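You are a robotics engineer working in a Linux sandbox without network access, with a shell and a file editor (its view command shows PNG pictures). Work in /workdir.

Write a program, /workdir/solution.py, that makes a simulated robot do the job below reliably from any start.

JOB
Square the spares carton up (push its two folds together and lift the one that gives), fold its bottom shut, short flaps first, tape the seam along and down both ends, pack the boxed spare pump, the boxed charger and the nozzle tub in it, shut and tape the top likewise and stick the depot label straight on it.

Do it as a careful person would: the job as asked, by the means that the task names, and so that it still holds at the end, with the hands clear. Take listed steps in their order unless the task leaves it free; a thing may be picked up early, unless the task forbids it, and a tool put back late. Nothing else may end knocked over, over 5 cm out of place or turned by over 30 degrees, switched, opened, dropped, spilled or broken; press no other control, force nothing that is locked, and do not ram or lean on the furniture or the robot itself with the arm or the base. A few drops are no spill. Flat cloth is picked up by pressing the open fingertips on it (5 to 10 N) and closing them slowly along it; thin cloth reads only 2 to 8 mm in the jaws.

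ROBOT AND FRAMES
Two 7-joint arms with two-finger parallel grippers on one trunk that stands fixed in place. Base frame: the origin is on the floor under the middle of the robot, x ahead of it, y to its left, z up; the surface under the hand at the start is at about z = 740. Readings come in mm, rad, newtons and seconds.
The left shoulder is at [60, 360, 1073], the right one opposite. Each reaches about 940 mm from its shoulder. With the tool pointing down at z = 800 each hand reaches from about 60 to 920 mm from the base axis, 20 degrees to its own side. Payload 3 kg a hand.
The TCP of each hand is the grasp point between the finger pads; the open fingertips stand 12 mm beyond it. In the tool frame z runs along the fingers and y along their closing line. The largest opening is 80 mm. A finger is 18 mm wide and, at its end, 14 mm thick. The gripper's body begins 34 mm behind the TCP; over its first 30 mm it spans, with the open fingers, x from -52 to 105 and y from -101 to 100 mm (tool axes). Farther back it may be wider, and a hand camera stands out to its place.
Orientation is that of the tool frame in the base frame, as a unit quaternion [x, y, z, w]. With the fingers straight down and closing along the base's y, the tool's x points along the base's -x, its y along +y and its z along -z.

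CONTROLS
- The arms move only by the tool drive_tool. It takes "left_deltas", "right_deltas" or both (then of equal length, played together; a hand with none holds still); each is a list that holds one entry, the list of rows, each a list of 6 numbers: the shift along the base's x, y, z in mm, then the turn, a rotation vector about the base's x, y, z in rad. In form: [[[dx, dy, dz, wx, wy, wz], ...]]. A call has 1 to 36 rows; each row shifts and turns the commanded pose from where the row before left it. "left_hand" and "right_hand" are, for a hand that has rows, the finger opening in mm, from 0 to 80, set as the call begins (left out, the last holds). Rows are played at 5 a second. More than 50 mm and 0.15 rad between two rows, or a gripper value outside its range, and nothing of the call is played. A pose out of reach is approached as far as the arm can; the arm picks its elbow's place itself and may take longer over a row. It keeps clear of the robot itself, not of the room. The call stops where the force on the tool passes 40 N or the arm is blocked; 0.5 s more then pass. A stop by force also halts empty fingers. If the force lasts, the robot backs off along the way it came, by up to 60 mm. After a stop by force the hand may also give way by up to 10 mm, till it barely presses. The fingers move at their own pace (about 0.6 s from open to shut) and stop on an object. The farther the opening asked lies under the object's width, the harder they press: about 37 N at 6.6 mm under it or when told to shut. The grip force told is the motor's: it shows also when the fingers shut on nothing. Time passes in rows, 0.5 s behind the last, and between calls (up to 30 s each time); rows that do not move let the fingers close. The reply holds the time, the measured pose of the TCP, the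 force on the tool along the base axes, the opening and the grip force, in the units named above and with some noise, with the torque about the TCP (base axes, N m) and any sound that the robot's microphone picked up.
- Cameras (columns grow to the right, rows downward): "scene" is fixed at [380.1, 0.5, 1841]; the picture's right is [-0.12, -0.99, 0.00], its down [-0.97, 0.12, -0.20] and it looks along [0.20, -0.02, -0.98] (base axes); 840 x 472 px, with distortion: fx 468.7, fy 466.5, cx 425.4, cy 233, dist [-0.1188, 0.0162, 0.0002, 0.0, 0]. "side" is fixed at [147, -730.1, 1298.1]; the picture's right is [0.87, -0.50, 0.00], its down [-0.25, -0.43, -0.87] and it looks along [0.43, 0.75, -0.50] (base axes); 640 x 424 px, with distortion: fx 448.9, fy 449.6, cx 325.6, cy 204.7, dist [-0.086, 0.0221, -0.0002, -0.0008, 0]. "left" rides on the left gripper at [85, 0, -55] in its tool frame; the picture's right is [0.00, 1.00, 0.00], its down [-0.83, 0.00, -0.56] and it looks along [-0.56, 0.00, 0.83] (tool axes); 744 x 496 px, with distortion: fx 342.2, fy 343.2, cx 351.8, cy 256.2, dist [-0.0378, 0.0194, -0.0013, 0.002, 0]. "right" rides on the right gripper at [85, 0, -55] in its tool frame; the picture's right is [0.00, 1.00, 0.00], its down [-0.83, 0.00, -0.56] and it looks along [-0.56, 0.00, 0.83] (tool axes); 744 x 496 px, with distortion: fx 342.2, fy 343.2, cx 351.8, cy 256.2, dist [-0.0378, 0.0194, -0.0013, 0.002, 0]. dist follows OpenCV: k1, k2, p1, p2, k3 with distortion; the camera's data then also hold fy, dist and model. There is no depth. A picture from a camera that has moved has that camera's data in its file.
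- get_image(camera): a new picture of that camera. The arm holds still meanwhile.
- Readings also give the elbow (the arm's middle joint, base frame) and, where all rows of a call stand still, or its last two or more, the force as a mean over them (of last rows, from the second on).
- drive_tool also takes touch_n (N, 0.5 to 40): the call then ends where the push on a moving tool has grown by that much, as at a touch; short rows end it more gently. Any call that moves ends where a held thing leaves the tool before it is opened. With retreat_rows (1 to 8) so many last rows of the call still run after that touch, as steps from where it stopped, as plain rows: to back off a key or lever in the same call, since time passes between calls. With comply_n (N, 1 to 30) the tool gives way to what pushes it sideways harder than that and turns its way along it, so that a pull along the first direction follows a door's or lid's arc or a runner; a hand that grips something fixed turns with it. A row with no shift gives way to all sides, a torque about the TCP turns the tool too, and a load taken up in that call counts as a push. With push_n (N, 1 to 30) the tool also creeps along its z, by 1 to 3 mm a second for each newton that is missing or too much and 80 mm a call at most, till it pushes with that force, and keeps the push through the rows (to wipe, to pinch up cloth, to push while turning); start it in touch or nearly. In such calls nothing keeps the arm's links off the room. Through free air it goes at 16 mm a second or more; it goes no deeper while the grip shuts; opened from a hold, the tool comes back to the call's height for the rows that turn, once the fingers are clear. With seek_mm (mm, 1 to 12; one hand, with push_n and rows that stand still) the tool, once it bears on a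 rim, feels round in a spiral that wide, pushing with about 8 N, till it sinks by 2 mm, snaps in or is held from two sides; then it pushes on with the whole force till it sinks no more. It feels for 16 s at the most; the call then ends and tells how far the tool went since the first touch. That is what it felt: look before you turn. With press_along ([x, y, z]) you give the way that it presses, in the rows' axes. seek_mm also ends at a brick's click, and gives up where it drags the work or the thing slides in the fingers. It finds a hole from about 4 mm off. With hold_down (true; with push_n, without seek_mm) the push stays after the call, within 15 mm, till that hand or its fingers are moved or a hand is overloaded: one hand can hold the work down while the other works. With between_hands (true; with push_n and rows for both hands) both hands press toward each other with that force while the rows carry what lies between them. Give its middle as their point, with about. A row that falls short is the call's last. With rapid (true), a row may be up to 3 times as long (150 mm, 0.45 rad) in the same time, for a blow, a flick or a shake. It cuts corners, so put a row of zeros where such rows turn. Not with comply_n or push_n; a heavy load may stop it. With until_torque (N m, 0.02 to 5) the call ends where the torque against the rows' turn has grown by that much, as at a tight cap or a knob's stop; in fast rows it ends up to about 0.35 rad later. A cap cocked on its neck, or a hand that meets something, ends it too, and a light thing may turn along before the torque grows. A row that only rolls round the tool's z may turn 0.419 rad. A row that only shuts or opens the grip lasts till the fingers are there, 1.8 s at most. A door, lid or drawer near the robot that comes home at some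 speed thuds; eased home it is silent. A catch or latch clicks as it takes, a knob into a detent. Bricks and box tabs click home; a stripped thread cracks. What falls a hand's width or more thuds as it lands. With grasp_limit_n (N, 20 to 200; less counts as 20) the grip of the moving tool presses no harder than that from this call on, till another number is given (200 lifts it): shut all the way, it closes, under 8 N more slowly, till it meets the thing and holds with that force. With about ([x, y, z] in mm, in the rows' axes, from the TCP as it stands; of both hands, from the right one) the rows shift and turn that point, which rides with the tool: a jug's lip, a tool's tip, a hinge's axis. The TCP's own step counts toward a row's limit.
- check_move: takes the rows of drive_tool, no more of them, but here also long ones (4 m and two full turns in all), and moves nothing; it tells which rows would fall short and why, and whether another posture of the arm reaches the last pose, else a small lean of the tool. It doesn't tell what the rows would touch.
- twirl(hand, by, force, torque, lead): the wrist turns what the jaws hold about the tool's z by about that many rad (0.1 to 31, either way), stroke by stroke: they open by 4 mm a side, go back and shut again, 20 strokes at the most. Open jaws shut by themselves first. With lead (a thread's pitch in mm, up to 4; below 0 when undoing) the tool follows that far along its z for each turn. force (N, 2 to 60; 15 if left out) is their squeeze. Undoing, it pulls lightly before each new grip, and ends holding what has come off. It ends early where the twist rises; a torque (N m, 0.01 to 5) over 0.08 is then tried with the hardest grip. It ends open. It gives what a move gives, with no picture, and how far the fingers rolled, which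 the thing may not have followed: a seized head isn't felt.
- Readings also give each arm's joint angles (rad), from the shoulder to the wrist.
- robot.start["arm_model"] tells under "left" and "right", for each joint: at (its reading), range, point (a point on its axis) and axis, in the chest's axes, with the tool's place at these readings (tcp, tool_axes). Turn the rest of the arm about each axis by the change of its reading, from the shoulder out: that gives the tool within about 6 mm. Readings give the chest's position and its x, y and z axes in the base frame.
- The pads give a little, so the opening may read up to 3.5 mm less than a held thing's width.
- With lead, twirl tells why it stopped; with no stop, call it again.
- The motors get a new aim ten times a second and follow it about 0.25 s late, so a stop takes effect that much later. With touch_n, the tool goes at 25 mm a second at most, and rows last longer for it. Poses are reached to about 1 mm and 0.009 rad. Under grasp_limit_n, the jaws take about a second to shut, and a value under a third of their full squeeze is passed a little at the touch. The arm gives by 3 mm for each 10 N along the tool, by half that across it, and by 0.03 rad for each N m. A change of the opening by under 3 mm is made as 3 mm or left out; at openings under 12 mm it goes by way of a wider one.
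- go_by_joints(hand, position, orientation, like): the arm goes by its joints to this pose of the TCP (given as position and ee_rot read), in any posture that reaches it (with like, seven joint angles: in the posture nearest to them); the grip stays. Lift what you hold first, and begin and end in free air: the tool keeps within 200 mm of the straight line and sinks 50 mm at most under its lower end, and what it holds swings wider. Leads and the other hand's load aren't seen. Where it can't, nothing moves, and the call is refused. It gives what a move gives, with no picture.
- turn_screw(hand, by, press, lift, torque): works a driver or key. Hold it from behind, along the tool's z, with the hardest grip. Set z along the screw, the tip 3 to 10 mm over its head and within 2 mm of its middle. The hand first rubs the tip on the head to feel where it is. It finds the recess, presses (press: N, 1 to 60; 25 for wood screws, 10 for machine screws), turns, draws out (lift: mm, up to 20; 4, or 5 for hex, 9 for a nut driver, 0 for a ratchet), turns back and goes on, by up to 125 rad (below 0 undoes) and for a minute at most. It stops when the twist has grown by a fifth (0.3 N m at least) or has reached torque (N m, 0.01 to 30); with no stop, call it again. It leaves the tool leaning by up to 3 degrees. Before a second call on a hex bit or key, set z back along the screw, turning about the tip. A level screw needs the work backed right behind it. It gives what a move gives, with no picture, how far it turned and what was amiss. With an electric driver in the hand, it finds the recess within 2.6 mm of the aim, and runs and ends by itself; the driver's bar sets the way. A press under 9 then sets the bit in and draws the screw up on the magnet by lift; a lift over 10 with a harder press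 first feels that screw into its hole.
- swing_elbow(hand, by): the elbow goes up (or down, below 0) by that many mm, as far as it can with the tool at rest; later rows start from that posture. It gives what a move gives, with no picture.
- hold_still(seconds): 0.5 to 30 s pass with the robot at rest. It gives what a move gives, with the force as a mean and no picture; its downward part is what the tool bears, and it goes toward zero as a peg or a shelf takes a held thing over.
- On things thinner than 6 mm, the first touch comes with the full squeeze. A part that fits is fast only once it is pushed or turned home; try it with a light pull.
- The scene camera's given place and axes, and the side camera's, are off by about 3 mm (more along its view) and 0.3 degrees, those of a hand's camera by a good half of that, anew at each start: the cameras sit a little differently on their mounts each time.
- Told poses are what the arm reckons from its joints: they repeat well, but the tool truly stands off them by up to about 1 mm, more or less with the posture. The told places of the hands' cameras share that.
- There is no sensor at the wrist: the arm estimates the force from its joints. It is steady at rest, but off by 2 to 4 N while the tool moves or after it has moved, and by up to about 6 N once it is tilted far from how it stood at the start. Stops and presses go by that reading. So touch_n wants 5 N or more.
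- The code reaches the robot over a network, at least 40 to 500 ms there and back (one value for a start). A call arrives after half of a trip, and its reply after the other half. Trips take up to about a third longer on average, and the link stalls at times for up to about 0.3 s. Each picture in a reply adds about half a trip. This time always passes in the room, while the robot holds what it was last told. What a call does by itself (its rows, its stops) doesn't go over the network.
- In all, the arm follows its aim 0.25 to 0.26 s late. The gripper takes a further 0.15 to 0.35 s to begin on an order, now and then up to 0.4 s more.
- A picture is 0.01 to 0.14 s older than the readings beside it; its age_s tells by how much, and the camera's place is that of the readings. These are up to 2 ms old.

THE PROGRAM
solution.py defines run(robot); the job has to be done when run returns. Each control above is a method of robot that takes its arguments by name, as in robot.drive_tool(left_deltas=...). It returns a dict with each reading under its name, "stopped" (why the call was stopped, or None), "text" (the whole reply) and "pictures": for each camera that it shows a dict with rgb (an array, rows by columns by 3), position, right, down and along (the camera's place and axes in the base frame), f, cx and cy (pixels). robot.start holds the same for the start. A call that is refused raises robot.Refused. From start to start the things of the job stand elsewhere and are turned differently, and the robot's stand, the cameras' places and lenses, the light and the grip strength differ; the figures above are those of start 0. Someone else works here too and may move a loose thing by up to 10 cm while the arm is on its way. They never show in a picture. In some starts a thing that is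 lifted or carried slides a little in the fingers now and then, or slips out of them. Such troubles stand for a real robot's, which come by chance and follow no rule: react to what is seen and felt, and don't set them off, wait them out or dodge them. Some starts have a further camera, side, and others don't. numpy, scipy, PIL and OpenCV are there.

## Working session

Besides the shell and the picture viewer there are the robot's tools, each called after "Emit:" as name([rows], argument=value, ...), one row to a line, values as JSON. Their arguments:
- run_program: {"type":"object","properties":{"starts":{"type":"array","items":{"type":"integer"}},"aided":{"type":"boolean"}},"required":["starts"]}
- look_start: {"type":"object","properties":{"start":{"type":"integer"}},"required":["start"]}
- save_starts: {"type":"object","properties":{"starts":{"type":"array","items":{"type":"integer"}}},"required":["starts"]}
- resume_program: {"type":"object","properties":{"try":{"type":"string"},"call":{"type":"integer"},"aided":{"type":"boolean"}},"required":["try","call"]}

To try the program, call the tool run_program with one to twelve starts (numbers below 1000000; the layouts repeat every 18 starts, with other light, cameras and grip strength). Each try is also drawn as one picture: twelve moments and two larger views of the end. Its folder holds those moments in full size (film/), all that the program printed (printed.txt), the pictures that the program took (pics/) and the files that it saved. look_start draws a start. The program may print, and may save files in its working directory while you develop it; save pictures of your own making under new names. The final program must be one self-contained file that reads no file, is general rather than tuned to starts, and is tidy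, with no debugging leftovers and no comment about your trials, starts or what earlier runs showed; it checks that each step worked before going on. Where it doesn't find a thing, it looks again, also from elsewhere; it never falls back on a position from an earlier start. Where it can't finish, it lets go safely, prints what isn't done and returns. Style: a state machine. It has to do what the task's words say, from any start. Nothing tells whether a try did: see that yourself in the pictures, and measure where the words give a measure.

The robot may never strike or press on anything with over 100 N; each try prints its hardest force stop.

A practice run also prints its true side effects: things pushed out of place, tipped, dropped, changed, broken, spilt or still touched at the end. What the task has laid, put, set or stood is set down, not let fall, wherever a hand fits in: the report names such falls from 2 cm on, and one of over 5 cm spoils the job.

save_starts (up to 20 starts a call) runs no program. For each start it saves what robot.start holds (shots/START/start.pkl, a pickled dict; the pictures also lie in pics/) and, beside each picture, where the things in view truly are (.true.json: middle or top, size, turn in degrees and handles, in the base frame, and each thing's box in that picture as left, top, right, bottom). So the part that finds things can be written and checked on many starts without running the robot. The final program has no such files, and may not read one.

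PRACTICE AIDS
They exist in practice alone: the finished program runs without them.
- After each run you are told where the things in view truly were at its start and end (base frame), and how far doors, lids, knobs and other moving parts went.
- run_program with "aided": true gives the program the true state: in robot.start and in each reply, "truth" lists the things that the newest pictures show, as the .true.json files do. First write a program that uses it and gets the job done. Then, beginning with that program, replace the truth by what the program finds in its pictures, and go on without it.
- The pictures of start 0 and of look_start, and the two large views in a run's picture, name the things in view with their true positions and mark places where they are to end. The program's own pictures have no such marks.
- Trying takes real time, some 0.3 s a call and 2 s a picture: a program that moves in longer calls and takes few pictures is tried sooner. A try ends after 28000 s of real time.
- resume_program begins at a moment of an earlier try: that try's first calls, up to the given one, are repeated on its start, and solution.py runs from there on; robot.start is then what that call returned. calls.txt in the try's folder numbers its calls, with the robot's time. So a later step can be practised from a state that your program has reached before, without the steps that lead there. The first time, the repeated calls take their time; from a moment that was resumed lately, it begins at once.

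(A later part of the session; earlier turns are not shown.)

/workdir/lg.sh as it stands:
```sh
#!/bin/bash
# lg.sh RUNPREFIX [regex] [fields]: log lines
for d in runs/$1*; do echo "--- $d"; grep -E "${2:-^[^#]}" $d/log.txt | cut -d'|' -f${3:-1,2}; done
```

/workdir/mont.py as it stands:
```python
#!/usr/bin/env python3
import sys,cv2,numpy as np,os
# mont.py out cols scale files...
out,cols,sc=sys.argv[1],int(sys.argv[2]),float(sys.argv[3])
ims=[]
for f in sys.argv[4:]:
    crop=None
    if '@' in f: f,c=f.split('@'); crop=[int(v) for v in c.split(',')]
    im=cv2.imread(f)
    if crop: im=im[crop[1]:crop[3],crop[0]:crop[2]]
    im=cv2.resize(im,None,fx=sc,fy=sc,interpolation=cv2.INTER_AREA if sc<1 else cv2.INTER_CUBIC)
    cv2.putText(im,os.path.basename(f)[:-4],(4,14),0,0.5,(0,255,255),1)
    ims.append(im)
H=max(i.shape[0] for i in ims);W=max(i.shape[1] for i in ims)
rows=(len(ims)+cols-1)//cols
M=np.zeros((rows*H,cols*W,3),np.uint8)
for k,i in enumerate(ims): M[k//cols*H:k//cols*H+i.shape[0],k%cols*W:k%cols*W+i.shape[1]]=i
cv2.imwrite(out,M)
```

Emit:
run_program(starts=[42,43,44,45,46,47], aided=true)

```text
start 42: the program ran to its end; ended at 872 s after 361 calls; force stops 2, the hardest at 46 N; side effects: none; picture: runs/068_start42/film.png
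truly, at the start (base frame, mm): spares carton middle [682.0, -116.0, 742.0], turned -116.0 degrees; boxed spare pump middle [475.0, 37.0, 763.0], turned -11.0 degrees; spares carton inside top [641.0, -97.0, 828.0], turned -116.0 degrees; boxed charger middle [476.0, 232.0, 759.0], turned 160.0 degrees; nozzle tub middle [774.0, -387.0, 759.0], turned -60.0 degrees; depot label middle [626.0, 118.0, 815.0], turned -77.0 degrees; spares carton right bottom flap middle [512.0, -262.0, 745.0], turned to -0.0 degrees (shut 90.0, open 0.0); spares carton back bottom flap middle [523.0, -229.0, 752.0], turned to 0.0 degrees (shut 90.0, open 0.0); spares carton back wall middle [608.0, -269.0, 752.0], turned to 178.0 degrees (shut 90.0, open 0.0); label feeder middle [651.0, 124.0, 777.0], turned -77.0 degrees; spares carton back top flap middle [693.0, -310.0, 752.0], turned to 0.0 degrees (shut 90.0, open 0.0); spares carton front bottom flap middle [597.0, -75.0, 742.0], turned to 0.0 degrees (shut 90.0, open 0.0); spares carton left bottom flap middle [616.0, -45.0, 749.0], turned to 0.0 degrees (shut 90.0, open 0.0); spares carton left wall middle [697.0, -84.0, 749.0], turned to 2.0 degrees (shut 90.0, open 0.0); spares carton front top flap middle [766.0, -157.0, 742.0], turned to 0.0 degrees (shut 90.0, open 0.0); red tape gun middle [616.0, -608.0, 769.0], turned -13.0 degrees
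truly, at the end (base frame, mm): spares carton middle [621.0, -204.0, 792.0], turned -70.0 degrees; boxed spare pump middle [587.0, -313.0, 770.0], turned 16.0 degrees; spares carton inside top [540.0, -234.0, 748.0], turned -70.0 degrees; boxed charger middle [525.0, -147.0, 766.0], turned -155.0 degrees; nozzle tub middle [773.0, -389.0, 759.0], turned -58.0 degrees; depot label middle [626.0, 118.0, 815.0], turned -77.0 degrees; spares carton right top flap middle [583.0, -350.0, 882.0], turned to -1.4 degrees (shut 90.0, open 0.0); spares carton back top flap middle [460.0, -266.0, 886.0], turned to 1.2 degrees (shut 90.0, open 0.0); spares carton right wall middle [582.0, -349.0, 792.0], turned to 89.2 degrees (shut 90.0, open 0.0); spares carton front top flap middle [620.0, -204.0, 886.0], turned to 1.1 degrees (shut 90.0, open 0.0); spares carton back wall middle [459.0, -266.0, 793.0], turned to 90.8 degrees (shut 90.0, open 0.0); spares carton left top flap middle [497.0, -121.0, 882.0], turned to 0.0 degrees (shut 90.0, open 0.0); spares carton right bottom flap middle [567.0, -309.0, 746.0], turned to 89.7 degrees (shut 90.0, open 0.0); red tape gun middle [617.0, -607.0, 769.0], turned -13.0 degrees; spares carton back bottom flap middle [499.0, -251.0, 742.0], turned to 89.9 degrees (shut 90.0, open 0.0)
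truly, parts that move: spares carton right bottom flap turns from 90 (shut) to 0 (open) degrees: -0 at the start, -0 to 102.4 on the way, 89.7 at the end; spares carton back bottom flap turns from 90 (shut) to 0 (open) degrees: 0 at the start, -2.6 to 90.3 on the way, 89.9 at the end; spares carton back wall turns from 90 (shut) to 0 (open) degrees: 178 at the start, 50.2 to 178 on the way, 90.8 at the end; spares carton back top flap turns from 90 (shut) to 0 (open) degrees: 0 at the start, 0 to 4.2 on the way, 1.2 at the end; spares carton front bottom flap turns from 90 (shut) to 0 (open) degrees: 0 at the start, 0 to 90.3 on the way, 89.9 at the end; spares carton left bottom flap turns from 90 (shut) to 0 (open) degrees: 0 at the start, 0 to 101.1 on the way, 89.7 at the end; spares carton left wall turns from 90 (shut) to 0 (open) degrees: 2 at the start, 2 to 129.8 on the way, 89.2 at the end; spares carton front top flap turns from 90 (shut) to 0 (open) degrees: 0 at the start, -3 to 1.7 on the way, 1.1 at the end
Trouble in TURN_OVER: stopped in row 11 (left hand): the force on the tool passed its limit at 45 N (the readings are from after the stop); the commanded pose is now the measured one
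Trouble in TURN_OVER: stopped in row 11 (left hand): the force on the tool passed its limit at 46 N (the readings are from after the stop); the commanded pose is now the measured one
Trouble in PACK: the carton has moved
Trouble in PACK: the carton has moved
Trouble in PACK: the carton has moved
Trouble in PACK: the carton has moved
Not done: pack the tub, fold the top, tape the top, stick the label on

start 43: the program ran to its end; ended at 716 s after 314 calls; force stops 0; side effects: none; picture: runs/068_start43/film.png
truly, at the start (base frame, mm): spares carton middle [585.0, -116.0, 742.0], turned -102.0 degrees; boxed spare pump middle [533.0, 88.0, 763.0], turned 69.0 degrees; spares carton inside top [542.0, -106.0, 828.0], turned -102.0 degrees; boxed charger middle [553.0, 234.0, 759.0], turned 150.0 degrees; nozzle tub middle [822.0, -265.0, 759.0], turned 65.0 degrees; depot label middle [712.0, 200.0, 815.0], turned -108.0 degrees; label feeder middle [736.0, 192.0, 777.0], turned -108.0 degrees; spares carton back wall middle [549.0, -282.0, 752.0], turned to 178.0 degrees (shut 90.0, open 0.0); spares carton back top flap middle [641.0, -302.0, 752.0], turned to 0.0 degrees (shut 90.0, open 0.0); spares carton right wall middle [542.0, -316.0, 745.0], turned to 2.0 degrees (shut 90.0, open 0.0); spares carton back bottom flap middle [458.0, -262.0, 752.0], turned to 0.0 degrees (shut 90.0, open 0.0); spares carton right top flap middle [630.0, -335.0, 745.0], turned to -0.0 degrees (shut 90.0, open 0.0); spares carton left wall middle [593.0, -81.0, 749.0], turned to 2.0 degrees (shut 90.0, open 0.0); spares carton right bottom flap middle [454.0, -297.0, 745.0], turned to -0.0 degrees (shut 90.0, open 0.0); spares carton front top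 flap middle [677.0, -135.0, 742.0], turned to 0.0 degrees (shut 90.0, open 0.0); spares carton left top flap middle [681.0, -100.0, 749.0], turned to 0.0 degrees (shut 90.0, open 0.0)
truly, at the end (base frame, mm): spares carton middle [616.0, -233.0, 792.0], turned -90.0 degrees; boxed spare pump middle [545.0, -323.0, 770.0], turned -3.0 degrees; spares carton inside top [529.0, -232.0, 748.0], turned -90.0 degrees; boxed charger middle [547.0, -140.0, 766.0], turned -175.0 degrees; nozzle tub middle [797.0, -266.0, 759.0], turned 64.0 degrees; depot label middle [712.0, 200.0, 815.0], turned -108.0 degrees; spares carton right top flap middle [529.0, -354.0, 882.0], turned to -0.4 degrees (shut 90.0, open 0.0); spares carton back top flap middle [443.0, -232.0, 886.0], turned to 1.3 degrees (shut 90.0, open 0.0); spares carton front top flap middle [616.0, -233.0, 886.0], turned to 0.2 degrees (shut 90.0, open 0.0); spares carton right wall middle [528.0, -354.0, 792.0], turned to 89.9 degrees (shut 90.0, open 0.0); spares carton back wall middle [442.0, -232.0, 792.0], turned to 90.1 degrees (shut 90.0, open 0.0); spares carton right bottom flap middle [529.0, -311.0, 746.0], turned to 89.9 degrees (shut 90.0, open 0.0); red tape gun middle [655.0, -549.0, 769.0], turned 17.0 degrees; spares carton left top flap middle [530.0, -110.0, 882.0], turned to 0.0 degrees (shut 90.0, open 0.0); spares carton back bottom flap middle [486.0, -232.0, 742.0], turned to 90.1 degrees (shut 90.0, open 0.0)
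truly, parts that move: spares carton back wall turns from 90 (shut) to 0 (open) degrees: 178 at the start, 50 to 178 on the way, 90.1 at the end; spares carton back top flap turns from 90 (shut) to 0 (open) degrees: 0 at the start, 0 to 4.7 on the way, 1.3 at the end; spares carton right wall turns from 90 (shut) to 0 (open) degrees: 2 at the start, 2 to 130.1 on the way, 89.9 at the end; spares carton back bottom flap turns from 90 (shut) to 0 (open) degrees: 0 at the start, -2.6 to 90.3 on the way, 90.1 at the end; spares carton right top flap turns from 90 (shut) to 0 (open) degrees: -0 at the start, -0.4 to -0 on the way, -0.4 at the end; spares carton left wall turns from 90 (shut) to 0 (open) degrees: 2 at the start, 2 to 130 on the way, 89.9 at the end; spares carton right bottom flap turns from 90 (shut) to 0 (open) degrees: -0 at the start, -0 to 100.8 on the way, 89.9 at the end; spares carton front top flap turns from 90 (shut) to 0 (open) degrees: 0 at the start, -2.2 to 1.9 on the way, 0.2 at the end
Trouble in PACK: the carton has moved
Trouble in PACK: the carton has moved
Trouble in PACK: the carton has moved
Trouble in PACK: the carton has moved
Not done: pack the tub, fold the top, tape the top, stick the label on

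start 44: the program ran to its end; ended at 703 s after 304 calls; force stops 0; side effects: none; picture: runs/068_start44/film.png
truly, at the start (base frame, mm): spares carton middle [576.0, -133.0, 742.0], turned -76.0 degrees; boxed spare pump middle [502.0, 95.0, 763.0], turned 134.0 degrees; spares carton inside top [533.0, -144.0, 828.0], turned -76.0 degrees; boxed charger middle [686.0, 117.0, 759.0], turned 119.0 degrees; nozzle tub middle [784.0, -77.0, 759.0], turned -27.0 degrees; depot label middle [828.0, 88.0, 815.0], turned -90.0 degrees; spares carton back bottom flap middle [527.0, -321.0, 752.0], turned to 0.0 degrees (shut 90.0, open 0.0); spares carton front bottom flap middle [485.0, -157.0, 742.0], turned to 0.0 degrees (shut 90.0, open 0.0); spares carton back wall middle [618.0, -298.0, 752.0], turned to 178.0 degrees (shut 90.0, open 0.0); spares carton left bottom flap middle [480.0, -122.0, 749.0], turned to 0.0 degrees (shut 90.0, open 0.0); spares carton right bottom flap middle [540.0, -354.0, 745.0], turned to -0.0 degrees (shut 90.0, open 0.0); spares carton left wall middle [567.0, -99.0, 749.0], turned to 2.0 degrees (shut 90.0, open 0.0); spares carton right wall middle [627.0, -332.0, 745.0], turned to 2.0 degrees (shut 90.0, open 0.0); spares carton back top flap middle [709.0, -275.0, 752.0], turned to 0.0 degrees (shut 90.0, open 0.0); spares carton front top flap middle [667.0, -110.0, 742.0], turned to 0.0 degrees (shut 90.0, open 0.0); spares carton left top flap middle [654.0, -77.0, 749.0], turned to 0.0 degrees (shut 90.0, open 0.0)
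truly, at the end (base frame, mm): spares carton middle [617.0, -231.0, 792.0], turned -90.0 degrees; boxed spare pump middle [549.0, -322.0, 770.0], turned 177.0 degrees; spares carton inside top [530.0, -231.0, 748.0], turned -90.0 degrees; boxed charger middle [554.0, -141.0, 766.0], turned -177.0 degrees; nozzle tub middle [789.0, -85.0, 759.0], turned -29.0 degrees; depot label middle [828.0, 88.0, 815.0], turned -90.0 degrees; spares carton right top flap middle [529.0, -354.0, 882.0], turned to -1.5 degrees (shut 90.0, open 0.0); spares carton back top flap middle [444.0, -230.0, 886.0], turned to 1.3 degrees (shut 90.0, open 0.0); spares carton front top flap middle [617.0, -231.0, 886.0], turned to 0.1 degrees (shut 90.0, open 0.0); spares carton right wall middle [529.0, -353.0, 792.0], turned to 89.9 degrees (shut 90.0, open 0.0); spares carton back wall middle [443.0, -230.0, 792.0], turned to 90.1 degrees (shut 90.0, open 0.0); spares carton right bottom flap middle [529.0, -309.0, 745.0], turned to 89.8 degrees (shut 90.0, open 0.0); spares carton left top flap middle [530.0, -109.0, 882.0], turned to 0.0 degrees (shut 90.0, open 0.0); red tape gun middle [672.0, -558.0, 769.0], turned 5.0 degrees; spares carton back bottom flap middle [486.0, -231.0, 742.0], turned to 90.1 degrees (shut 90.0, open 0.0)
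truly, parts that move: spares carton back bottom flap turns from 90 (shut) to 0 (open) degrees: 0 at the start, -2.5 to 90.3 on the way, 90.1 at the end; spares carton front bottom flap turns from 90 (shut) to 0 (open) degrees: 0 at the start, 0 to 90.3 on the way, 90.1 at the end; spares carton back wall turns from 90 (shut) to 0 (open) degrees: 178 at the start, 50.2 to 178 on the way, 90.1 at the end; spares carton left bottom flap turns from 90 (shut) to 0 (open) degrees: 0 at the start, 0 to 100.3 on the way, 89.8 at the end; spares carton right bottom flap turns from 90 (shut) to 0 (open) degrees: -0 at the start, -0 to 99.8 on the way, 89.8 at the end; spares carton left wall turns from 90 (shut) to 0 (open) degrees: 2 at the start, 2 to 129.8 on the way, 89.9 at the end; spares carton right wall turns from 90 (shut) to 0 (open) degrees: 2 at the start, 2 to 129.8 on the way, 89.9 at the end; spares carton back top flap turns from 90 (shut) to 0 (open) degrees: 0 at the start, -0.4 to 3.4 on the way, 1.3 at the end
Trouble in PACK: the carton has moved
Trouble in PACK: the carton has moved
Trouble in PACK: the carton has moved
Trouble in PACK: the right hand lost what it held
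Not done: pack the tub, fold the top, tape the top, stick the label on

start 45: the program ran to its end; ended at 473 s after 225 calls; force stops 0; side effects: none; picture: runs/068_start45/film.png
truly, at the start (base frame, mm): spares carton middle [580.0, -140.0, 742.0], turned -94.0 degrees; boxed spare pump middle [470.0, 118.0, 763.0], turned 96.0 degrees; spares carton inside top [535.0, -137.0, 828.0], turned -94.0 degrees; boxed charger middle [584.0, 188.0, 759.0], turned 29.0 degrees; nozzle tub middle [836.0, -208.0, 759.0], turned 76.0 degrees; depot label middle [704.0, 158.0, 815.0], turned -112.0 degrees; spares carton back wall middle [568.0, -310.0, 752.0], turned to 178.0 degrees (shut 90.0, open 0.0); spares carton back bottom flap middle [474.0, -303.0, 752.0], turned to 0.0 degrees (shut 90.0, open 0.0); label feeder middle [729.0, 148.0, 777.0], turned -112.0 degrees; spares carton front bottom flap middle [486.0, -134.0, 742.0], turned to 0.0 degrees (shut 90.0, open 0.0); spares carton left wall middle [582.0, -105.0, 749.0], turned to 2.0 degrees (shut 90.0, open 0.0); spares carton right wall middle [565.0, -345.0, 745.0], turned to 2.0 degrees (shut 90.0, open 0.0); spares carton right bottom flap middle [476.0, -338.0, 745.0], turned to -0.0 degrees (shut 90.0, open 0.0); spares carton left bottom flap middle [493.0, -99.0, 749.0], turned to 0.0 degrees (shut 90.0, open 0.0); spares carton back top flap middle [662.0, -316.0, 752.0], turned to 0.0 degrees (shut 90.0, open 0.0); spares carton front top flap middle [674.0, -147.0, 742.0], turned to 0.0 degrees (shut 90.0, open 0.0)
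truly, at the end (base frame, mm): spares carton middle [461.0, -234.0, 876.0], turned -68.0 degrees; boxed spare pump middle [470.0, 118.0, 763.0], turned 96.0 degrees; spares carton inside top [541.0, -202.0, 921.0], turned -68.0 degrees; boxed charger middle [584.0, 188.0, 759.0], turned 29.0 degrees; nozzle tub middle [786.0, -208.0, 759.0], turned 76.0 degrees; depot label middle [704.0, 158.0, 815.0], turned -112.0 degrees; spares carton right bottom flap middle [571.0, -275.0, 925.0], turned to 87.1 degrees (shut 90.0, open 0.0); spares carton front bottom flap middle [492.0, -222.0, 955.0], turned to 50.2 degrees (shut 90.0, open 0.0); spares carton right wall middle [588.0, -315.0, 876.0], turned to 89.7 degrees (shut 90.0, open 0.0); spares carton back bottom flap middle [594.0, -181.0, 957.0], turned to 45.4 degrees (shut 90.0, open 0.0); spares carton left bottom flap middle [512.0, -129.0, 925.0], turned to 87.5 degrees (shut 90.0, open 0.0); spares carton right top flap middle [588.0, -315.0, 787.0], turned to -0.0 degrees (shut 90.0, open 0.0); spares carton back wall middle [622.0, -169.0, 876.0], turned to 90.3 degrees (shut 90.0, open 0.0); spares carton front top flap middle [462.0, -234.0, 783.0], turned to 1.5 degrees (shut 90.0, open 0.0); spares carton left wall middle [495.0, -89.0, 876.0], turned to 89.7 degrees (shut 90.0, open 0.0)
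truly, parts that move: spares carton back wall turns from 90 (shut) to 0 (open) degrees: 178 at the start, 50.2 to 178 on the way, 90.3 at the end; spares carton back bottom flap turns from 90 (shut) to 0 (open) degrees: 0 at the start, -2.3 to 90.2 on the way, 45.4 at the end; spares carton front bottom flap turns from 90 (shut) to 0 (open) degrees: 0 at the start, 0 to 90.3 on the way, 50.2 at the end; spares carton left wall turns from 90 (shut) to 0 (open) degrees: 2 at the start, 2 to 129.8 on the way, 89.7 at the end; spares carton right wall turns from 90 (shut) to 0 (open) degrees: 2 at the start, 2 to 129.8 on the way, 89.7 at the end; spares carton right bottom flap turns from 90 (shut) to 0 (open) degrees: -0 at the start, -0 to 99.8 on the way, 87.1 at the end; spares carton left bottom flap turns from 90 (shut) to 0 (open) degrees: 0 at the start, 0 to 102.5 on the way, 87.5 at the end; spares carton back top flap turns from 90 (shut) to 0 (open) degrees: 0 at the start, 0 to 3.9 on the way, 1.9 at the end
Trouble in TAKE_GUN: the right hand lost what it held
Trouble in TAKE_GUN: the gun is nowhere to be seen
Trouble in TAKE_GUN: the gun is nowhere to be seen
Trouble in TAKE_GUN: the gun is nowhere to be seen
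Not done: tape the bottom, turn the carton over, pack the pump, pack the charger, pack the tub, fold the top, tape the top, stick the label on

start 46: the program ran to its end; ended at 360 s after 175 calls; force stops 9, the hardest at 59 N; side effects: sc gun is still touched; picture: runs/068_start46/film.png
truly, at the start (base frame, mm): spares carton middle [673.0, -68.0, 742.0], turned -89.0 degrees; boxed spare pump middle [656.0, 326.0, 763.0], turned -80.0 degrees; spares carton inside top [629.0, -69.0, 828.0], turned -89.0 degrees; boxed charger middle [548.0, 338.0, 759.0], turned 9.0 degrees; nozzle tub middle [837.0, -241.0, 759.0], turned -174.0 degrees; depot label middle [659.0, 138.0, 815.0], turned -85.0 degrees; spares carton back bottom flap middle [583.0, -240.0, 752.0], turned to 0.0 degrees (shut 90.0, open 0.0); spares carton back wall middle [677.0, -238.0, 752.0], turned to 178.0 degrees (shut 90.0, open 0.0); spares carton right bottom flap middle [588.0, -275.0, 745.0], turned to -0.0 degrees (shut 90.0, open 0.0); label feeder middle [685.0, 140.0, 777.0], turned -85.0 degrees; spares carton right wall middle [677.0, -273.0, 745.0], turned to 2.0 degrees (shut 90.0, open 0.0); spares carton back top flap middle [771.0, -236.0, 752.0], turned to 0.0 degrees (shut 90.0, open 0.0); spares carton front bottom flap middle [579.0, -70.0, 742.0], turned to 0.0 degrees (shut 90.0, open 0.0); spares carton right top flap middle [767.0, -271.0, 745.0], turned to -0.0 degrees (shut 90.0, open 0.0); spares carton left bottom flap middle [582.0, -35.0, 749.0], turned to 0.0 degrees (shut 90.0, open 0.0); spares carton left wall middle [672.0, -33.0, 749.0], turned to 2.0 degrees (shut 90.0, open 0.0)
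truly, at the end (base frame, mm): spares carton middle [463.0, -215.0, 876.0], turned -79.0 degrees; boxed spare pump middle [656.0, 326.0, 763.0], turned -80.0 degrees; spares carton inside top [548.0, -199.0, 921.0], turned -79.0 degrees; boxed charger middle [548.0, 338.0, 759.0], turned 9.0 degrees; nozzle tub middle [812.0, -241.0, 759.0], turned -174.0 degrees; depot label middle [659.0, 138.0, 815.0], turned -85.0 degrees; red tape gun middle [483.0, -52.0, 1128.0], turned -67.0 degrees; spares carton left bottom flap middle [533.0, -122.0, 923.0], turned to 89.9 degrees (shut 90.0, open 0.0); spares carton left wall middle [526.0, -79.0, 876.0], turned to 89.5 degrees (shut 90.0, open 0.0); spares carton front bottom flap middle [505.0, -207.0, 927.0], turned to 90.2 degrees (shut 90.0, open 0.0); spares carton back bottom flap middle [591.0, -192.0, 927.0], turned to 90.2 degrees (shut 90.0, open 0.0); spares carton right bottom flap middle [563.0, -277.0, 923.0], turned to 89.9 degrees (shut 90.0, open 0.0); spares carton back wall middle [634.0, -184.0, 876.0], turned to 90.5 degrees (shut 90.0, open 0.0); spares carton left top flap middle [526.0, -79.0, 787.0], turned to 0.0 degrees (shut 90.0, open 0.0); spares carton front top flap middle [462.0, -215.0, 783.0], turned to -0.2 degrees (shut 90.0, open 0.0); spares carton right wall middle [571.0, -319.0, 876.0], turned to 89.5 degrees (shut 90.0, open 0.0)
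truly, parts that move: spares carton back bottom flap turns from 90 (shut) to 0 (open) degrees: 0 at the start, -2.6 to 90.3 on the way, 90.2 at the end; spares carton back wall turns from 90 (shut) to 0 (open) degrees: 178 at the start, 50.8 to 178 on the way, 90.5 at the end; spares carton right bottom flap turns from 90 (shut) to 0 (open) degrees: -0 at the start, -0 to 100.1 on the way, 89.9 at the end; spares carton right wall turns from 90 (shut) to 0 (open) degrees: 2 at the start, 2 to 129.2 on the way, 89.5 at the end; spares carton back top flap turns from 90 (shut) to 0 (open) degrees: 0 at the start, 0 to 4.6 on the way, 2.4 at the end; spares carton front bottom flap turns from 90 (shut) to 0 (open) degrees: 0 at the start, 0 to 90.3 on the way, 90.2 at the end; spares carton right top flap turns from 90 (shut) to 0 (open) degrees: -0 at the start, -0 to -0 on the way, -0 at the end; spares carton left bottom flap turns from 90 (shut) to 0 (open) degrees: 0 at the start, 0 to 99.8 on the way, 89.9 at the end
Trouble in TAPE: stopped in row 1 (left hand): the arm was blocked (hand on something outside); the commanded pose is now the measured one
Trouble in RETURN_GUN: stopped in row 3 (right hand): the force on the tool passed its limit at 49 N (the readings are from after the stop) (hand on the other arm); the commanded pose is now the measured one
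Trouble in RETURN_GUN: stopped in row 3 (left hand): the force on the tool passed its limit at 44 N (the readings are from after the stop); the commanded pose is now the measured one
Trouble in RETURN_GUN: stopped in row 4 (left hand): the force on the tool passed its limit at 46 N (the readings are from after the stop) (hand on the other arm); the commanded pose is now the measured one
Trouble in RETURN_GUN: stopped in row 4 (left hand): the force on the tool passed its limit at 50 N (the readings are from after the stop) (hand on the other arm); the commanded pose is now the measured one
Not done: tape the bottom, turn the carton over, pack the pump, pack the charger, pack the tub, fold the top, tape the top, stick the label on

start 47: the program ran to its end; ended at 742 s after 341 calls; force stops 0; side effects: sc nozzles was dropped, not set down; nozzle tub was let fall 7 cm into its place; picture: runs/068_start47/film.png
truly, at the start (base frame, mm): spares carton middle [589.0, -133.0, 742.0], turned -76.0 degrees; boxed spare pump middle [528.0, 69.0, 763.0], turned -168.0 degrees; spares carton inside top [546.0, -143.0, 828.0], turned -76.0 degrees; boxed charger middle [530.0, 209.0, 759.0], turned -66.0 degrees; nozzle tub middle [822.0, -215.0, 759.0], turned 66.0 degrees; depot label middle [799.0, 106.0, 815.0], turned -65.0 degrees; spares carton back bottom flap middle [538.0, -320.0, 752.0], turned to 0.0 degrees (shut 90.0, open 0.0); spares carton front bottom flap middle [498.0, -155.0, 742.0], turned to 0.0 degrees (shut 90.0, open 0.0); spares carton left bottom flap middle [493.0, -120.0, 749.0], turned to 0.0 degrees (shut 90.0, open 0.0); spares carton right bottom flap middle [550.0, -353.0, 745.0], turned to -0.0 degrees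 (shut 90.0, open 0.0); spares carton back wall middle [629.0, -298.0, 752.0], turned to 178.0 degrees (shut 90.0, open 0.0); spares carton left wall middle [581.0, -99.0, 749.0], turned to 2.0 degrees (shut 90.0, open 0.0); spares carton right wall middle [637.0, -332.0, 745.0], turned to 2.0 degrees (shut 90.0, open 0.0); label feeder middle [823.0, 117.0, 777.0], turned -65.0 degrees; spares carton back top flap middle [720.0, -276.0, 752.0], turned to 0.0 degrees (shut 90.0, open 0.0); spares carton front top flap middle [680.0, -111.0, 742.0], turned to 0.0 degrees (shut 90.0, open 0.0)
truly, at the end (base frame, mm): spares carton middle [617.0, -218.0, 792.0], turned -91.0 degrees; boxed spare pump middle [543.0, -307.0, 770.0], turned 175.0 degrees; spares carton inside top [530.0, -217.0, 748.0], turned -91.0 degrees; boxed charger middle [544.0, -124.0, 766.0], turned 4.0 degrees; nozzle tub middle [794.0, -220.0, 759.0], turned 62.0 degrees; depot label middle [799.0, 106.0, 815.0], turned -65.0 degrees; spares carton right top flap middle [528.0, -339.0, 882.0], turned to -0.0 degrees (shut 90.0, open 0.0); spares carton back top flap middle [444.0, -216.0, 886.0], turned to 1.3 degrees (shut 90.0, open 0.0); spares carton right wall middle [528.0, -339.0, 792.0], turned to 89.8 degrees (shut 90.0, open 0.0); spares carton front top flap middle [616.0, -218.0, 886.0], turned to 0.4 degrees (shut 90.0, open 0.0); spares carton back wall middle [443.0, -216.0, 792.0], turned to 90.2 degrees (shut 90.0, open 0.0); spares carton right bottom flap middle [529.0, -295.0, 746.0], turned to 89.9 degrees (shut 90.0, open 0.0); red tape gun middle [693.0, -507.0, 769.0], turned 13.0 degrees; spares carton left top flap middle [531.0, -95.0, 882.0], turned to 0.0 degrees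 (shut 90.0, open 0.0)
truly, parts that move: spares carton back bottom flap turns from 90 (shut) to 0 (open) degrees: 0 at the start, -2.1 to 90.3 on the way, 90.2 at the end; spares carton front bottom flap turns from 90 (shut) to 0 (open) degrees: 0 at the start, 0 to 90.3 on the way, 90.2 at the end; spares carton left bottom flap turns from 90 (shut) to 0 (open) degrees: 0 at the start, 0 to 99.4 on the way, 89.9 at the end; spares carton right bottom flap turns from 90 (shut) to 0 (open) degrees: -0 at the start, -0 to 101.1 on the way, 89.9 at the end; spares carton back wall turns from 90 (shut) to 0 (open) degrees: 178 at the start, 50.9 to 178 on the way, 90.2 at the end; spares carton left wall turns from 90 (shut) to 0 (open) degrees: 2 at the start, 2 to 129.1 on the way, 89.8 at the end; spares carton right wall turns from 90 (shut) to 0 (open) degrees: 2 at the start, 2 to 129.1 on the way, 89.8 at the end; spares carton back top flap turns from 90 (shut) to 0 (open) degrees: 0 at the start, -0.1 to 4.9 on the way, 1.3 at the end
Trouble in ARRANGE: the flat carton did not follow the fingers
Trouble in PACK: the carton has moved
Trouble in PACK: the carton has moved
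Trouble in PACK: the carton has moved
Trouble in PACK: the right hand lost what it held
Not done: pack the tub, fold the top, tape the top, stick the label on
```

```bash
cd /workdir; ./lg.sh 068 '^!|tape_cover|share_inside|== .* (check_label|give_up|recover)' | cut -c1-200
```

```text
--- runs/068_start42
  > tape_cover  [0.5 0.7 0.7 0.7 0.7 0.7 0.9] 0.0s
!STOP stopped in row 11 (left hand): the force on the tool passed its limit at 45 N (the readings are from after the stop); the commanded pose is now the me
!TROUBLE turn_over stopped in row 11 (left hand): the force on the tool passed its limit at 45 N (the readings are from after the stop); the commanded pose is now the me
== 14 recover call 142 grip 0.0
!STOP stopped in row 11 (left hand): the force on the tool passed its limit at 46 N (the readings are from after the stop); the commanded pose is now the me
!TROUBLE turn_over stopped in row 11 (left hand): the force on the tool passed its limit at 46 N (the readings are from after the stop); the commanded pose is now the me
== 17 recover call 167 grip 0.0
  > share_inside  0.83 0.0s
  > share_inside  1.23 0.0s
!TROUBLE pack the carton has moved
== 26 recover call 274 grip 17.8
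!TROUBLE pack the carton has moved
== 29 recover call 300 grip 17.5
!TROUBLE pack the carton has moved
== 32 recover call 326 grip 17.3
!TROUBLE pack the carton has moved
== 35 give_up call 352 grip 17.7
--- runs/068_start43
  > tape_cover  [0.8 0.8 0.8 0.7 0.7 0.7 0.8] 0.0s
  > share_inside  0.71 0.0s
  > share_inside  1.10 0.0s
!TROUBLE pack the carton has moved
== 20 recover call 227 grip 18.4
!TROUBLE pack the carton has moved
== 23 recover call 253 grip 18.9
!TROUBLE pack the carton has moved
== 26 recover call 279 grip 17.4
!TROUBLE pack the carton has moved
== 29 give_up call 305 grip 18.5
--- runs/068_start44
  > tape_cover  [0.7 0.7 0.7 0.7 0.7 0.6 0.8] 0.0s
  > share_inside  0.80 0.0s
  > share_inside  1.36 0.0s
!TROUBLE pack the carton has moved
== 20 recover call 216 grip 19.1
!TROUBLE pack the carton has moved
== 23 recover call 243 grip 19.1
!TROUBLE pack the carton has moved
== 26 recover call 270 grip 19.7
!STOP stopped in row 6 (right hand): the held thing left the tool; the commanded pose is now the measured one
!TROUBLE pack the right hand lost what it held
== 29 give_up call 297 grip 0.1
--- runs/068_start45
!STOP stopped in row 17 (right hand): the held thing left the tool; the commanded pose is now the measured one
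!TROUBLE take_gun the right hand lost what it held
== 9 recover call 93 grip 27.6
!TROUBLE take_gun the gun is nowhere to be seen
== 12 recover call 130 grip 0.1
!TROUBLE take_gun the gun is nowhere to be seen
== 15 recover call 165 grip 0.0
!TROUBLE take_gun the gun is nowhere to be seen
== 18 give_up call 216 grip 0.0
--- runs/068_start46
!STOP stopped in row 1 (left hand): the arm was blocked (hand on something outside); the commanded pose is now the measured one
!TROUBLE tape stopped in row 1 (left hand): the arm was blocked (hand on something outside); the commanded pose is now the measured one
== 10 recover call 138 grip 22.4
!STOP stopped in row 9 (left hand): the force on the tool passed its limit at 48 N (the readings are from after the stop) (hand on the other arm); the comma
!STOP stopped in row 4 (right hand): the force on the tool passed its limit at 40 N (the readings are from after the stop) (hand on the other arm); the comm
!STOP stopped in row 3 (right hand): the force on the tool passed its limit at 49 N (the readings are from after the stop) (hand on the other arm); the comm
!TROUBLE return_gun stopped in row 3 (right hand): the force on the tool passed its limit at 49 N (the readings are from after the stop) (hand on the other arm); the comm
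== 12 recover call 145 grip 22.1
!STOP stopped in row 4 (right hand): the force on the tool passed its limit at 56 N (the readings are from after the stop) (hand on the other arm); the comm
!STOP stopped in row 3 (left hand): the force on the tool passed its limit at 44 N (the readings are from after the stop); the commanded pose is now the mea
!TROUBLE return_gun stopped in row 3 (left hand): the force on the tool passed its limit at 44 N (the readings are from after the stop); the commanded pose is now the mea
== 14 recover call 152 grip 22.2
!STOP stopped in row 4 (left hand): the force on the tool passed its limit at 46 N (the readings are from after the stop) (hand on the other arm); the comma
!TROUBLE return_gun stopped in row 4 (left hand): the force on the tool passed its limit at 46 N (the readings are from after the stop) (hand on the other arm); the comma
== 16 recover call 159 grip 21.8
!STOP stopped in row 4 (left hand): the force on the tool passed its limit at 50 N (the readings are from after the stop) (hand on the other arm); the comma
!TROUBLE return_gun stopped in row 4 (left hand): the force on the tool passed its limit at 50 N (the readings are from after the stop) (hand on the other arm); the comma
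== 18 give_up call 166 grip 21.6
!STOP stopped in row 4 (right hand): the force on the tool passed its limit at 48 N (the readings are from after the stop) (hand on the other arm); the comm
!TROUBLE return_gun stopped in row 4 (right hand): the force on the tool passed its limit at 48 N (the readings are from after the stop) (hand on the other arm); the comm
!STOP stopped (right hand): the force on the tool passed its limit at 59 N (the readings are from after the stop); the commanded pose is now the measured on
--- runs/068_start47
!TROUBLE arrange the flat carton did not follow the fingers
== 2 recover call 14 grip 0.1
  > tape_cover  [0.8 0.8 0.8 0.7 0.7 0.7 0.9] 0.0s
  > share_inside  0.89 0.0s
  > share_inside  1.18 0.0s
!TROUBLE pack the carton has moved
== 22 recover call 259 grip 20.5
!TROUBLE pack the carton has moved
== 25 recover call 285 grip 18.3
!TROUBLE pack the carton has moved
== 28 recover call 311 grip 19.2
!STOP stopped in row 6 (right hand): the held thing left the tool; the commanded pose is now the measured one
!TROUBLE pack the right hand lost what it held
== 31 give_up call 334 grip 0.1
```

```bash
cd /workdir && ./lg.sh 068_start42 'turn_over:' 1,2,3 | sed -n 1,9p | cut -c1-260; ./lg.sh 068_start42 'plan_standing' | sed -n 2,12p | tr '\n' ' '; echo;  ./lg.sh 068_start46 '^#1(3[0-9]|4[0-3]) ' 1,3 | cut -c1-230; for s in 44 47; do ./lg.sh 068_start$s '^#' 1,4 | grep -E 'pack:(2[4-9])' | tail -12 | sed -E 's/L\([^R]*R/R/; s/pump.*tub/tub/; s/label.*//' ; done
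```

```text
--- runs/068_start42
#133 363s turn_over:4 L(448,-45,1013) f(-2,1,0) w64.0 R(611,-426,1013) f(0,-2,0) w64.0 | C(448,-266,876) y-67 t90 bbf=90 fbf=90 lbf=89 lw=89 rbf=89 | q [0.35, -0.01, 0.35, 2.49, 2.39, 0.8, -2.43] [-1.25, 1.3, 1.33, 1.48, 0.01, 1.8, -1.58] 
#134 364s turn_over:4 L(448,-45,1013) f(-2,2,-1) w64.0 R(611,-427,1013) f(0,-2,-1) w64.0 | C(448,-266,876) y-67 t90 bbf=90 fbf=90 lbf=89 lw=89 rbf=89 | q [0.36, -0.02, 0.36, 2.49, 2.48, 0.74, -2.73] [-1.31, 1.34, 1.39, 1.55, -0.04, 1.72, -1.8] 
#135 367s turn_over:6 L(470,-98,854) f(-3,0,2) w64.0 R(588,-373,854) f(0,-3,0) w64.0 | C(448,-266,876) y-67 t90 bbf=90 fbf=90 lbf=89 lw=89 rbf=89 | q [0.42, 0.52, 0.31, 2.25, 2.61, 0.92, -3.08] [-1.26, 1.43, 1.17, 1.69, -0.13, 1.49, -1.98] 
#136 369s turn_over:8 L(476,-110,854) f(-9,15,5) w64.0 R(584,-363,854) f(5,-17,-1) w64.0 | C(451,-270,876) y-66 t90 bbf=90 fbf=90 lbf=89 lw=89 rbf=89 | q [0.43, 0.54, 0.31, 2.21, 2.61, 0.89, -3.08] [-1.27, 1.42, 1.17, 1.74, -0.13, 1.45, -1.97] 
#137 370s turn_over:11 L(477,-110,925) f(-9,15,-3) w64.0 R(584,-363,928) f(6,-16,-2) w64.0 | C(451,-270,949) y-66 t90 bbf=90 fbf=90 lbf=89 lw=89 rbf=89 | q [0.43, 0.36, 0.34, 2.25, 2.59, 0.78, -2.96] [-1.32, 1.34, 1.26, 1.8, -0.06, 1.48, -1.9] 
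#138 378s turn_over:12 L(484,-106,924) f(-8,17,-1) w64.0 R(586,-360,926) f(6,-20,-1) w64.0 | C(607,-204,970) y-68 t139 bbf=90 fbf=90 lbf=89 lw=89 rbf=89 | q [0.02, 0.5, 0.73, 2.28, 2.74, 0.9, -0.98] [-1.08, 0.9, 0.84, 1.84, 0.56, 1.52, -0.02] 
#139 382s turn_over:12 L(488,-103,927) f(-10,16,0) w64.0 R(590,-358,929) f(6,-19,-1) w64.0 | C(619,-199,897) y-69 t90 bbf=90 fbf=90 lbf=89 lw=89 rbf=89 | q [-0.23, 0.62, 0.98, 2.18, 2.53, 0.58, -0.13] [-0.88, 0.78, 0.67, 1.77, 0.56, 1.6, 0.78] 
#140 385s turn_over:14 L(488,-102,822) f(-4,2,0) w64.0 R(590,-358,824) f(-1,-3,2) w64.0 | C(618,-198,792) y-69 t90 bbf=90 fbf=90 lbf=89 lw=89 rbf=89 | q [-0.11, 0.86, 0.8, 2.11, 2.48, 0.7, -0.27] [-0.82, 0.99, 0.59, 1.68, 0.48, 1.51, 0.7] 
  > plan_standing  S(538.0,-230.0,-68.0) 1.9s   > plan_standing  S(523.0,-230.0,-68.0) 3.4s   > plan_standing  S(525.1,-231.3,-68.2) 3.2s   > plan_standing  S(529.5,-234.4,-66.8) 3.3s   > plan_standing  S(529.4,-235.8,-66.9) 3.1s   > plan_standing  S(538.0,-230.0,-68.0) 1.3s   > plan_standing  S(529.8,-241.3,-66.2) 3.2s   > plan_standing  S(538.0,-230.0,-68.0) 1.2s   > plan_standing  S(523.0,-230.0,-68.0) 3.0s   > plan_standing  S(538.0,-230.0,-68.0) 1.3s   > plan_standing  S(538.1,-233.1,-68.9) 1.4s 
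--- runs/068_start46
#130 307s press_roller:7 L(546,-199,942) f(-2,8,16) w79.8 R(496,81,1031) f(6,8,-3) w22.0 g(2,0,0) | q [0.61, 0.89, 0.4, 1.08, -0.29, 1.35, 0.29] [-0.9, -0.82, 1.74, 2.2, -1.39, 0.5, -1.75] 
#131 308s press_roller:7 L(546,-199,942) f(-2,7,16) w80.0 R(496,78,1032) f(8,8,-3) w22.2 g(3,-1,1) heard: rip | q [0.61, 0.89, 0.4, 1.08, -0.29, 1.35, 0.29] [-0.89, -0.82, 1.73, 2.2, -1.4, 0.5, -1.74] 
#132 309s press_roller:7 L(546,-199,942) f(-2,7,16) w80.0 R(497,76,1031) f(7,7,-3) w22.6 g(3,-2,1) | q [0.61, 0.89, 0.4, 1.08, -0.29, 1.35, 0.29] [-0.89, -0.82, 1.72, 2.21, -1.41, 0.49, -1.73] 
#133 310s press_roller:7 L(546,-199,942) f(-2,7,16) w80.0 R(497,73,1031) f(8,8,-3) w23.2 g(3,-3,2) | q [0.61, 0.89, 0.4, 1.08, -0.29, 1.35, 0.29] [-0.89, -0.82, 1.72, 2.22, -1.42, 0.49, -1.72] 
#134 311s press_roller:7 L(546,-199,942) f(-2,7,16) w80.0 R(498,71,1031) f(8,9,-3) w23.6 g(3,-4,1) | q [0.61, 0.89, 0.4, 1.08, -0.29, 1.35, 0.29] [-0.89, -0.82, 1.71, 2.22, -1.42, 0.48, -1.72] 
#135 315s tape:38 L(546,-199,942) f(-2,7,16) w80.0 R(498,71,991) f(6,8,-3) w23.6 g(4,-3,1) heard: rip | q [0.61, 0.89, 0.4, 1.08, -0.29, 1.35, 0.29] [-0.94, -0.89, 1.79, 2.21, -1.43, 0.47, -1.62] 
#136 317s tape:41 L(546,-199,942) f(-2,8,16) w80.0 R(507,28,1031) f(8,2,-5) w23.8 g(4,-3,1) | q [0.61, 0.89, 0.4, 1.08, -0.29, 1.35, 0.29] [-0.87, -1.28, 1.48, 2.35, -1.13, -0.09, -1.51] 
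#137 318s tape:41 L(546,-199,942) f(-2,8,17) w80.0 R(508,19,1038) f(6,8,-3) w23.8 g(4,-3,2) | q [0.61, 0.89, 0.4, 1.08, -0.29, 1.35, 0.29] [-0.87, -1.33, 1.46, 2.42, -0.94, -0.19, -1.61] 
#138 320s tape:41 L(546,-199,942) f(0,2,1) w80.0 R(508,19,1038) f(8,3,-4) w23.8 g(4,-3,1) | q [0.61, 0.88, 0.4, 1.09, -0.29, 1.35, 0.29] [-0.87, -1.34, 1.46, 2.41, -0.94, -0.19, -1.6] 
#139 320s clear_hands:6 L(546,-199,942) f(0,2,1) w80.0 R(508,19,1038) f(8,3,-4) w23.8 g(4,-3,1) | q [0.61, 0.89, 0.4, 1.09, -0.29, 1.35, 0.29] [-0.87, -1.34, 1.46, 2.41, -0.94, -0.19, -1.6] 
#140 321s clear_hands:6 L(546,-199,942) f(-1,1,0) w80.0 R(508,19,1038) f(7,3,-4) w23.8 g(4,-3,1) | q [0.61, 0.89, 0.4, 1.09, -0.29, 1.35, 0.29] [-0.87, -1.34, 1.46, 2.41, -0.94, -0.19, -1.6] 
#141 323s clear_hands:9 L(546,-199,942) f(0,1,0) w80.0 R(502,48,1037) f(8,3,-4) w23.6 g(4,-3,1) | q [0.61, 0.89, 0.4, 1.09, -0.29, 1.35, 0.29] [-0.85, -1.24, 1.5, 2.35, -0.95, -0.07, -1.63] 
#142 325s raise_hand:3 L(546,-198,1096) f(-1,0,-2) w80.0 R(502,48,1038) f(7,3,-4) w23.6 g(4,-3,2) | q [0.74, 0.98, 0.37, 0.48, -0.28, 1.82, 0.23] [-0.85, -1.24, 1.5, 2.35, -0.95, -0.06, -1.63] 
#143 327s clear_hands:17 L(500,12,1100) f(1,-1,0) w80.0 R(495,62,1037) f(7,4,-6) w23.4 g(3,-2,1) | q [0.24, 0.09, 0.44, 1.87, -0.03, 1.3, 0.02] [-0.83, -1.17, 1.54, 2.32, -0.96, 0.07, -1.7] 
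#242 574s pack:29 R(777,-82,987) f(0,0,0) w47.7 | tub(777,-82,970) y-33 t2 
#243 577s pack:29 R(784,-78,776) f(0,-2,6) w47.7 | tub(784,-78,759) y-29 t0 
#263 611s pack:24 R(784,-79,772) f(0,-1,2) w75.6 | tub(784,-78,759) y-29 t0 
#264 613s pack:25 R(783,-79,772) f(0,0,1) w48.1 | tub(783,-79,759) y-29 t0 
#265 614s pack:25 R(784,-79,772) f(0,-1,1) w48.1 | tub(783,-79,759) y-29 t0 
#269 633s pack:29 R(777,-83,987) f(1,1,1) w48.1 | tub(777,-83,974) y-33 t0 
#270 636s pack:29 R(784,-79,772) f(1,0,0) w48.1 | tub(783,-79,760) y-29 t0 
#290 670s pack:24 R(783,-79,773) f(2,0,2) w76.0 | tub(783,-79,759) y-29 t0 
#291 672s pack:25 R(783,-79,773) f(1,0,2) w47.5 | tub(783,-80,759) y-29 t0 
#292 673s pack:25 R(783,-79,773) f(1,-1,2) w47.5 | tub(783,-80,759) y-29 t0 
#296 692s pack:29 R(776,-83,987) f(1,-2,1) w47.5 | tub(776,-84,974) y-33 t0 
#297 693s pack:29 R(783,-79,890) f(2,0,0) w39.9 heard: thud | tub(789,-85,759) y-29 t0 
#259 599s pack:29 R(796,-214,772) f(0,1,0) w48.1 | tub(797,-215,760) y65 t0 
#279 631s pack:24 R(796,-215,772) f(-1,0,-1) w76.0 | tub(797,-215,759) y65 t0 
#280 633s pack:25 R(796,-216,772) f(0,0,0) w47.9 | tub(797,-217,759) y65 t0 
#281 634s pack:25 R(796,-216,772) f(0,0,0) w47.9 | tub(797,-217,759) y65 t0 
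#285 646s pack:29 R(796,-215,774) f(-1,1,3) w47.5 | tub(796,-216,759) y61 t0 
#305 679s pack:24 R(796,-217,772) f(-1,0,0) w75.5 | tub(796,-216,759) y61 t0 
#306 681s pack:25 R(797,-216,772) f(-2,1,1) w47.9 | tub(796,-216,759) y61 t0 
#307 682s pack:25 R(797,-216,772) f(-2,1,1) w47.9 | tub(796,-216,759) y61 t0 
#311 694s pack:29 R(797,-216,774) f(-3,0,4) w47.5 | tub(796,-216,759) y61 t0 
#331 728s pack:24 R(796,-216,772) f(0,1,0) w75.5 | tub(796,-216,759) y61 t0 
#332 730s pack:25 R(796,-216,772) f(0,2,0) w47.9 | tub(796,-216,759) y61 t0 
#333 731s pack:25 R(797,-216,772) f(0,2,0) w47.9 | tub(796,-216,759) y61 t0 
```

```bash
cd /workdir && ./lg.sh 068_start45 '^#9[1-4] ' 1,4 | sed -E 's/pump.*label/label/' | cut -c1-250; ls runs/068_start45/film; F=$(ls runs/068_start45/pics/*_right.png | tail -22 | head -3); G=$(ls runs/068_start46/film/*.png | tail -4 | head -3); python3 mont.py tmp/a.png 3 0.62 $F $G
```

```text
--- runs/068_start45
#91 239s take_gun:11 L(440,38,1122) f(1,0,2) w79.8 R(606,-583,766) f(-2,-1,1) w22.0 g(-1,0,0) | label(704,158,815) y-112 t0 gun(648,-565,769) y3 t0
#92 241s take_gun:12 L(440,37,1122) f(1,-1,3) w79.8 R(605,-584,786) f(0,1,-6) w22.0 g(-2,0,0) | label(704,158,815) y-112 t0 gun(647,-566,789) y3 t0
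#93 245s take_gun:15 L(440,38,1122) f(2,-1,2) w79.8 R(630,-604,1024) f(0,-1,-1) w0.0 heard: thud | label(704,158,815) y-112 t0 gun(703,-661,789) y20 t115
#94 246s clear_hands:6 L(440,38,1122) f(2,0,2) w79.8 R(630,-604,1024) f(0,-1,-1) w0.0 | label(704,158,815) y-112 t0 gun(718,-698,767) y20 t176
00_0s.png
01_32s.png
02_52s.png
03_75s.png
04_107s.png
05_135s.png
06_174s.png
07_209s.png
08_260s.png
09_326s.png
10_383s.png
11_473s.png
```

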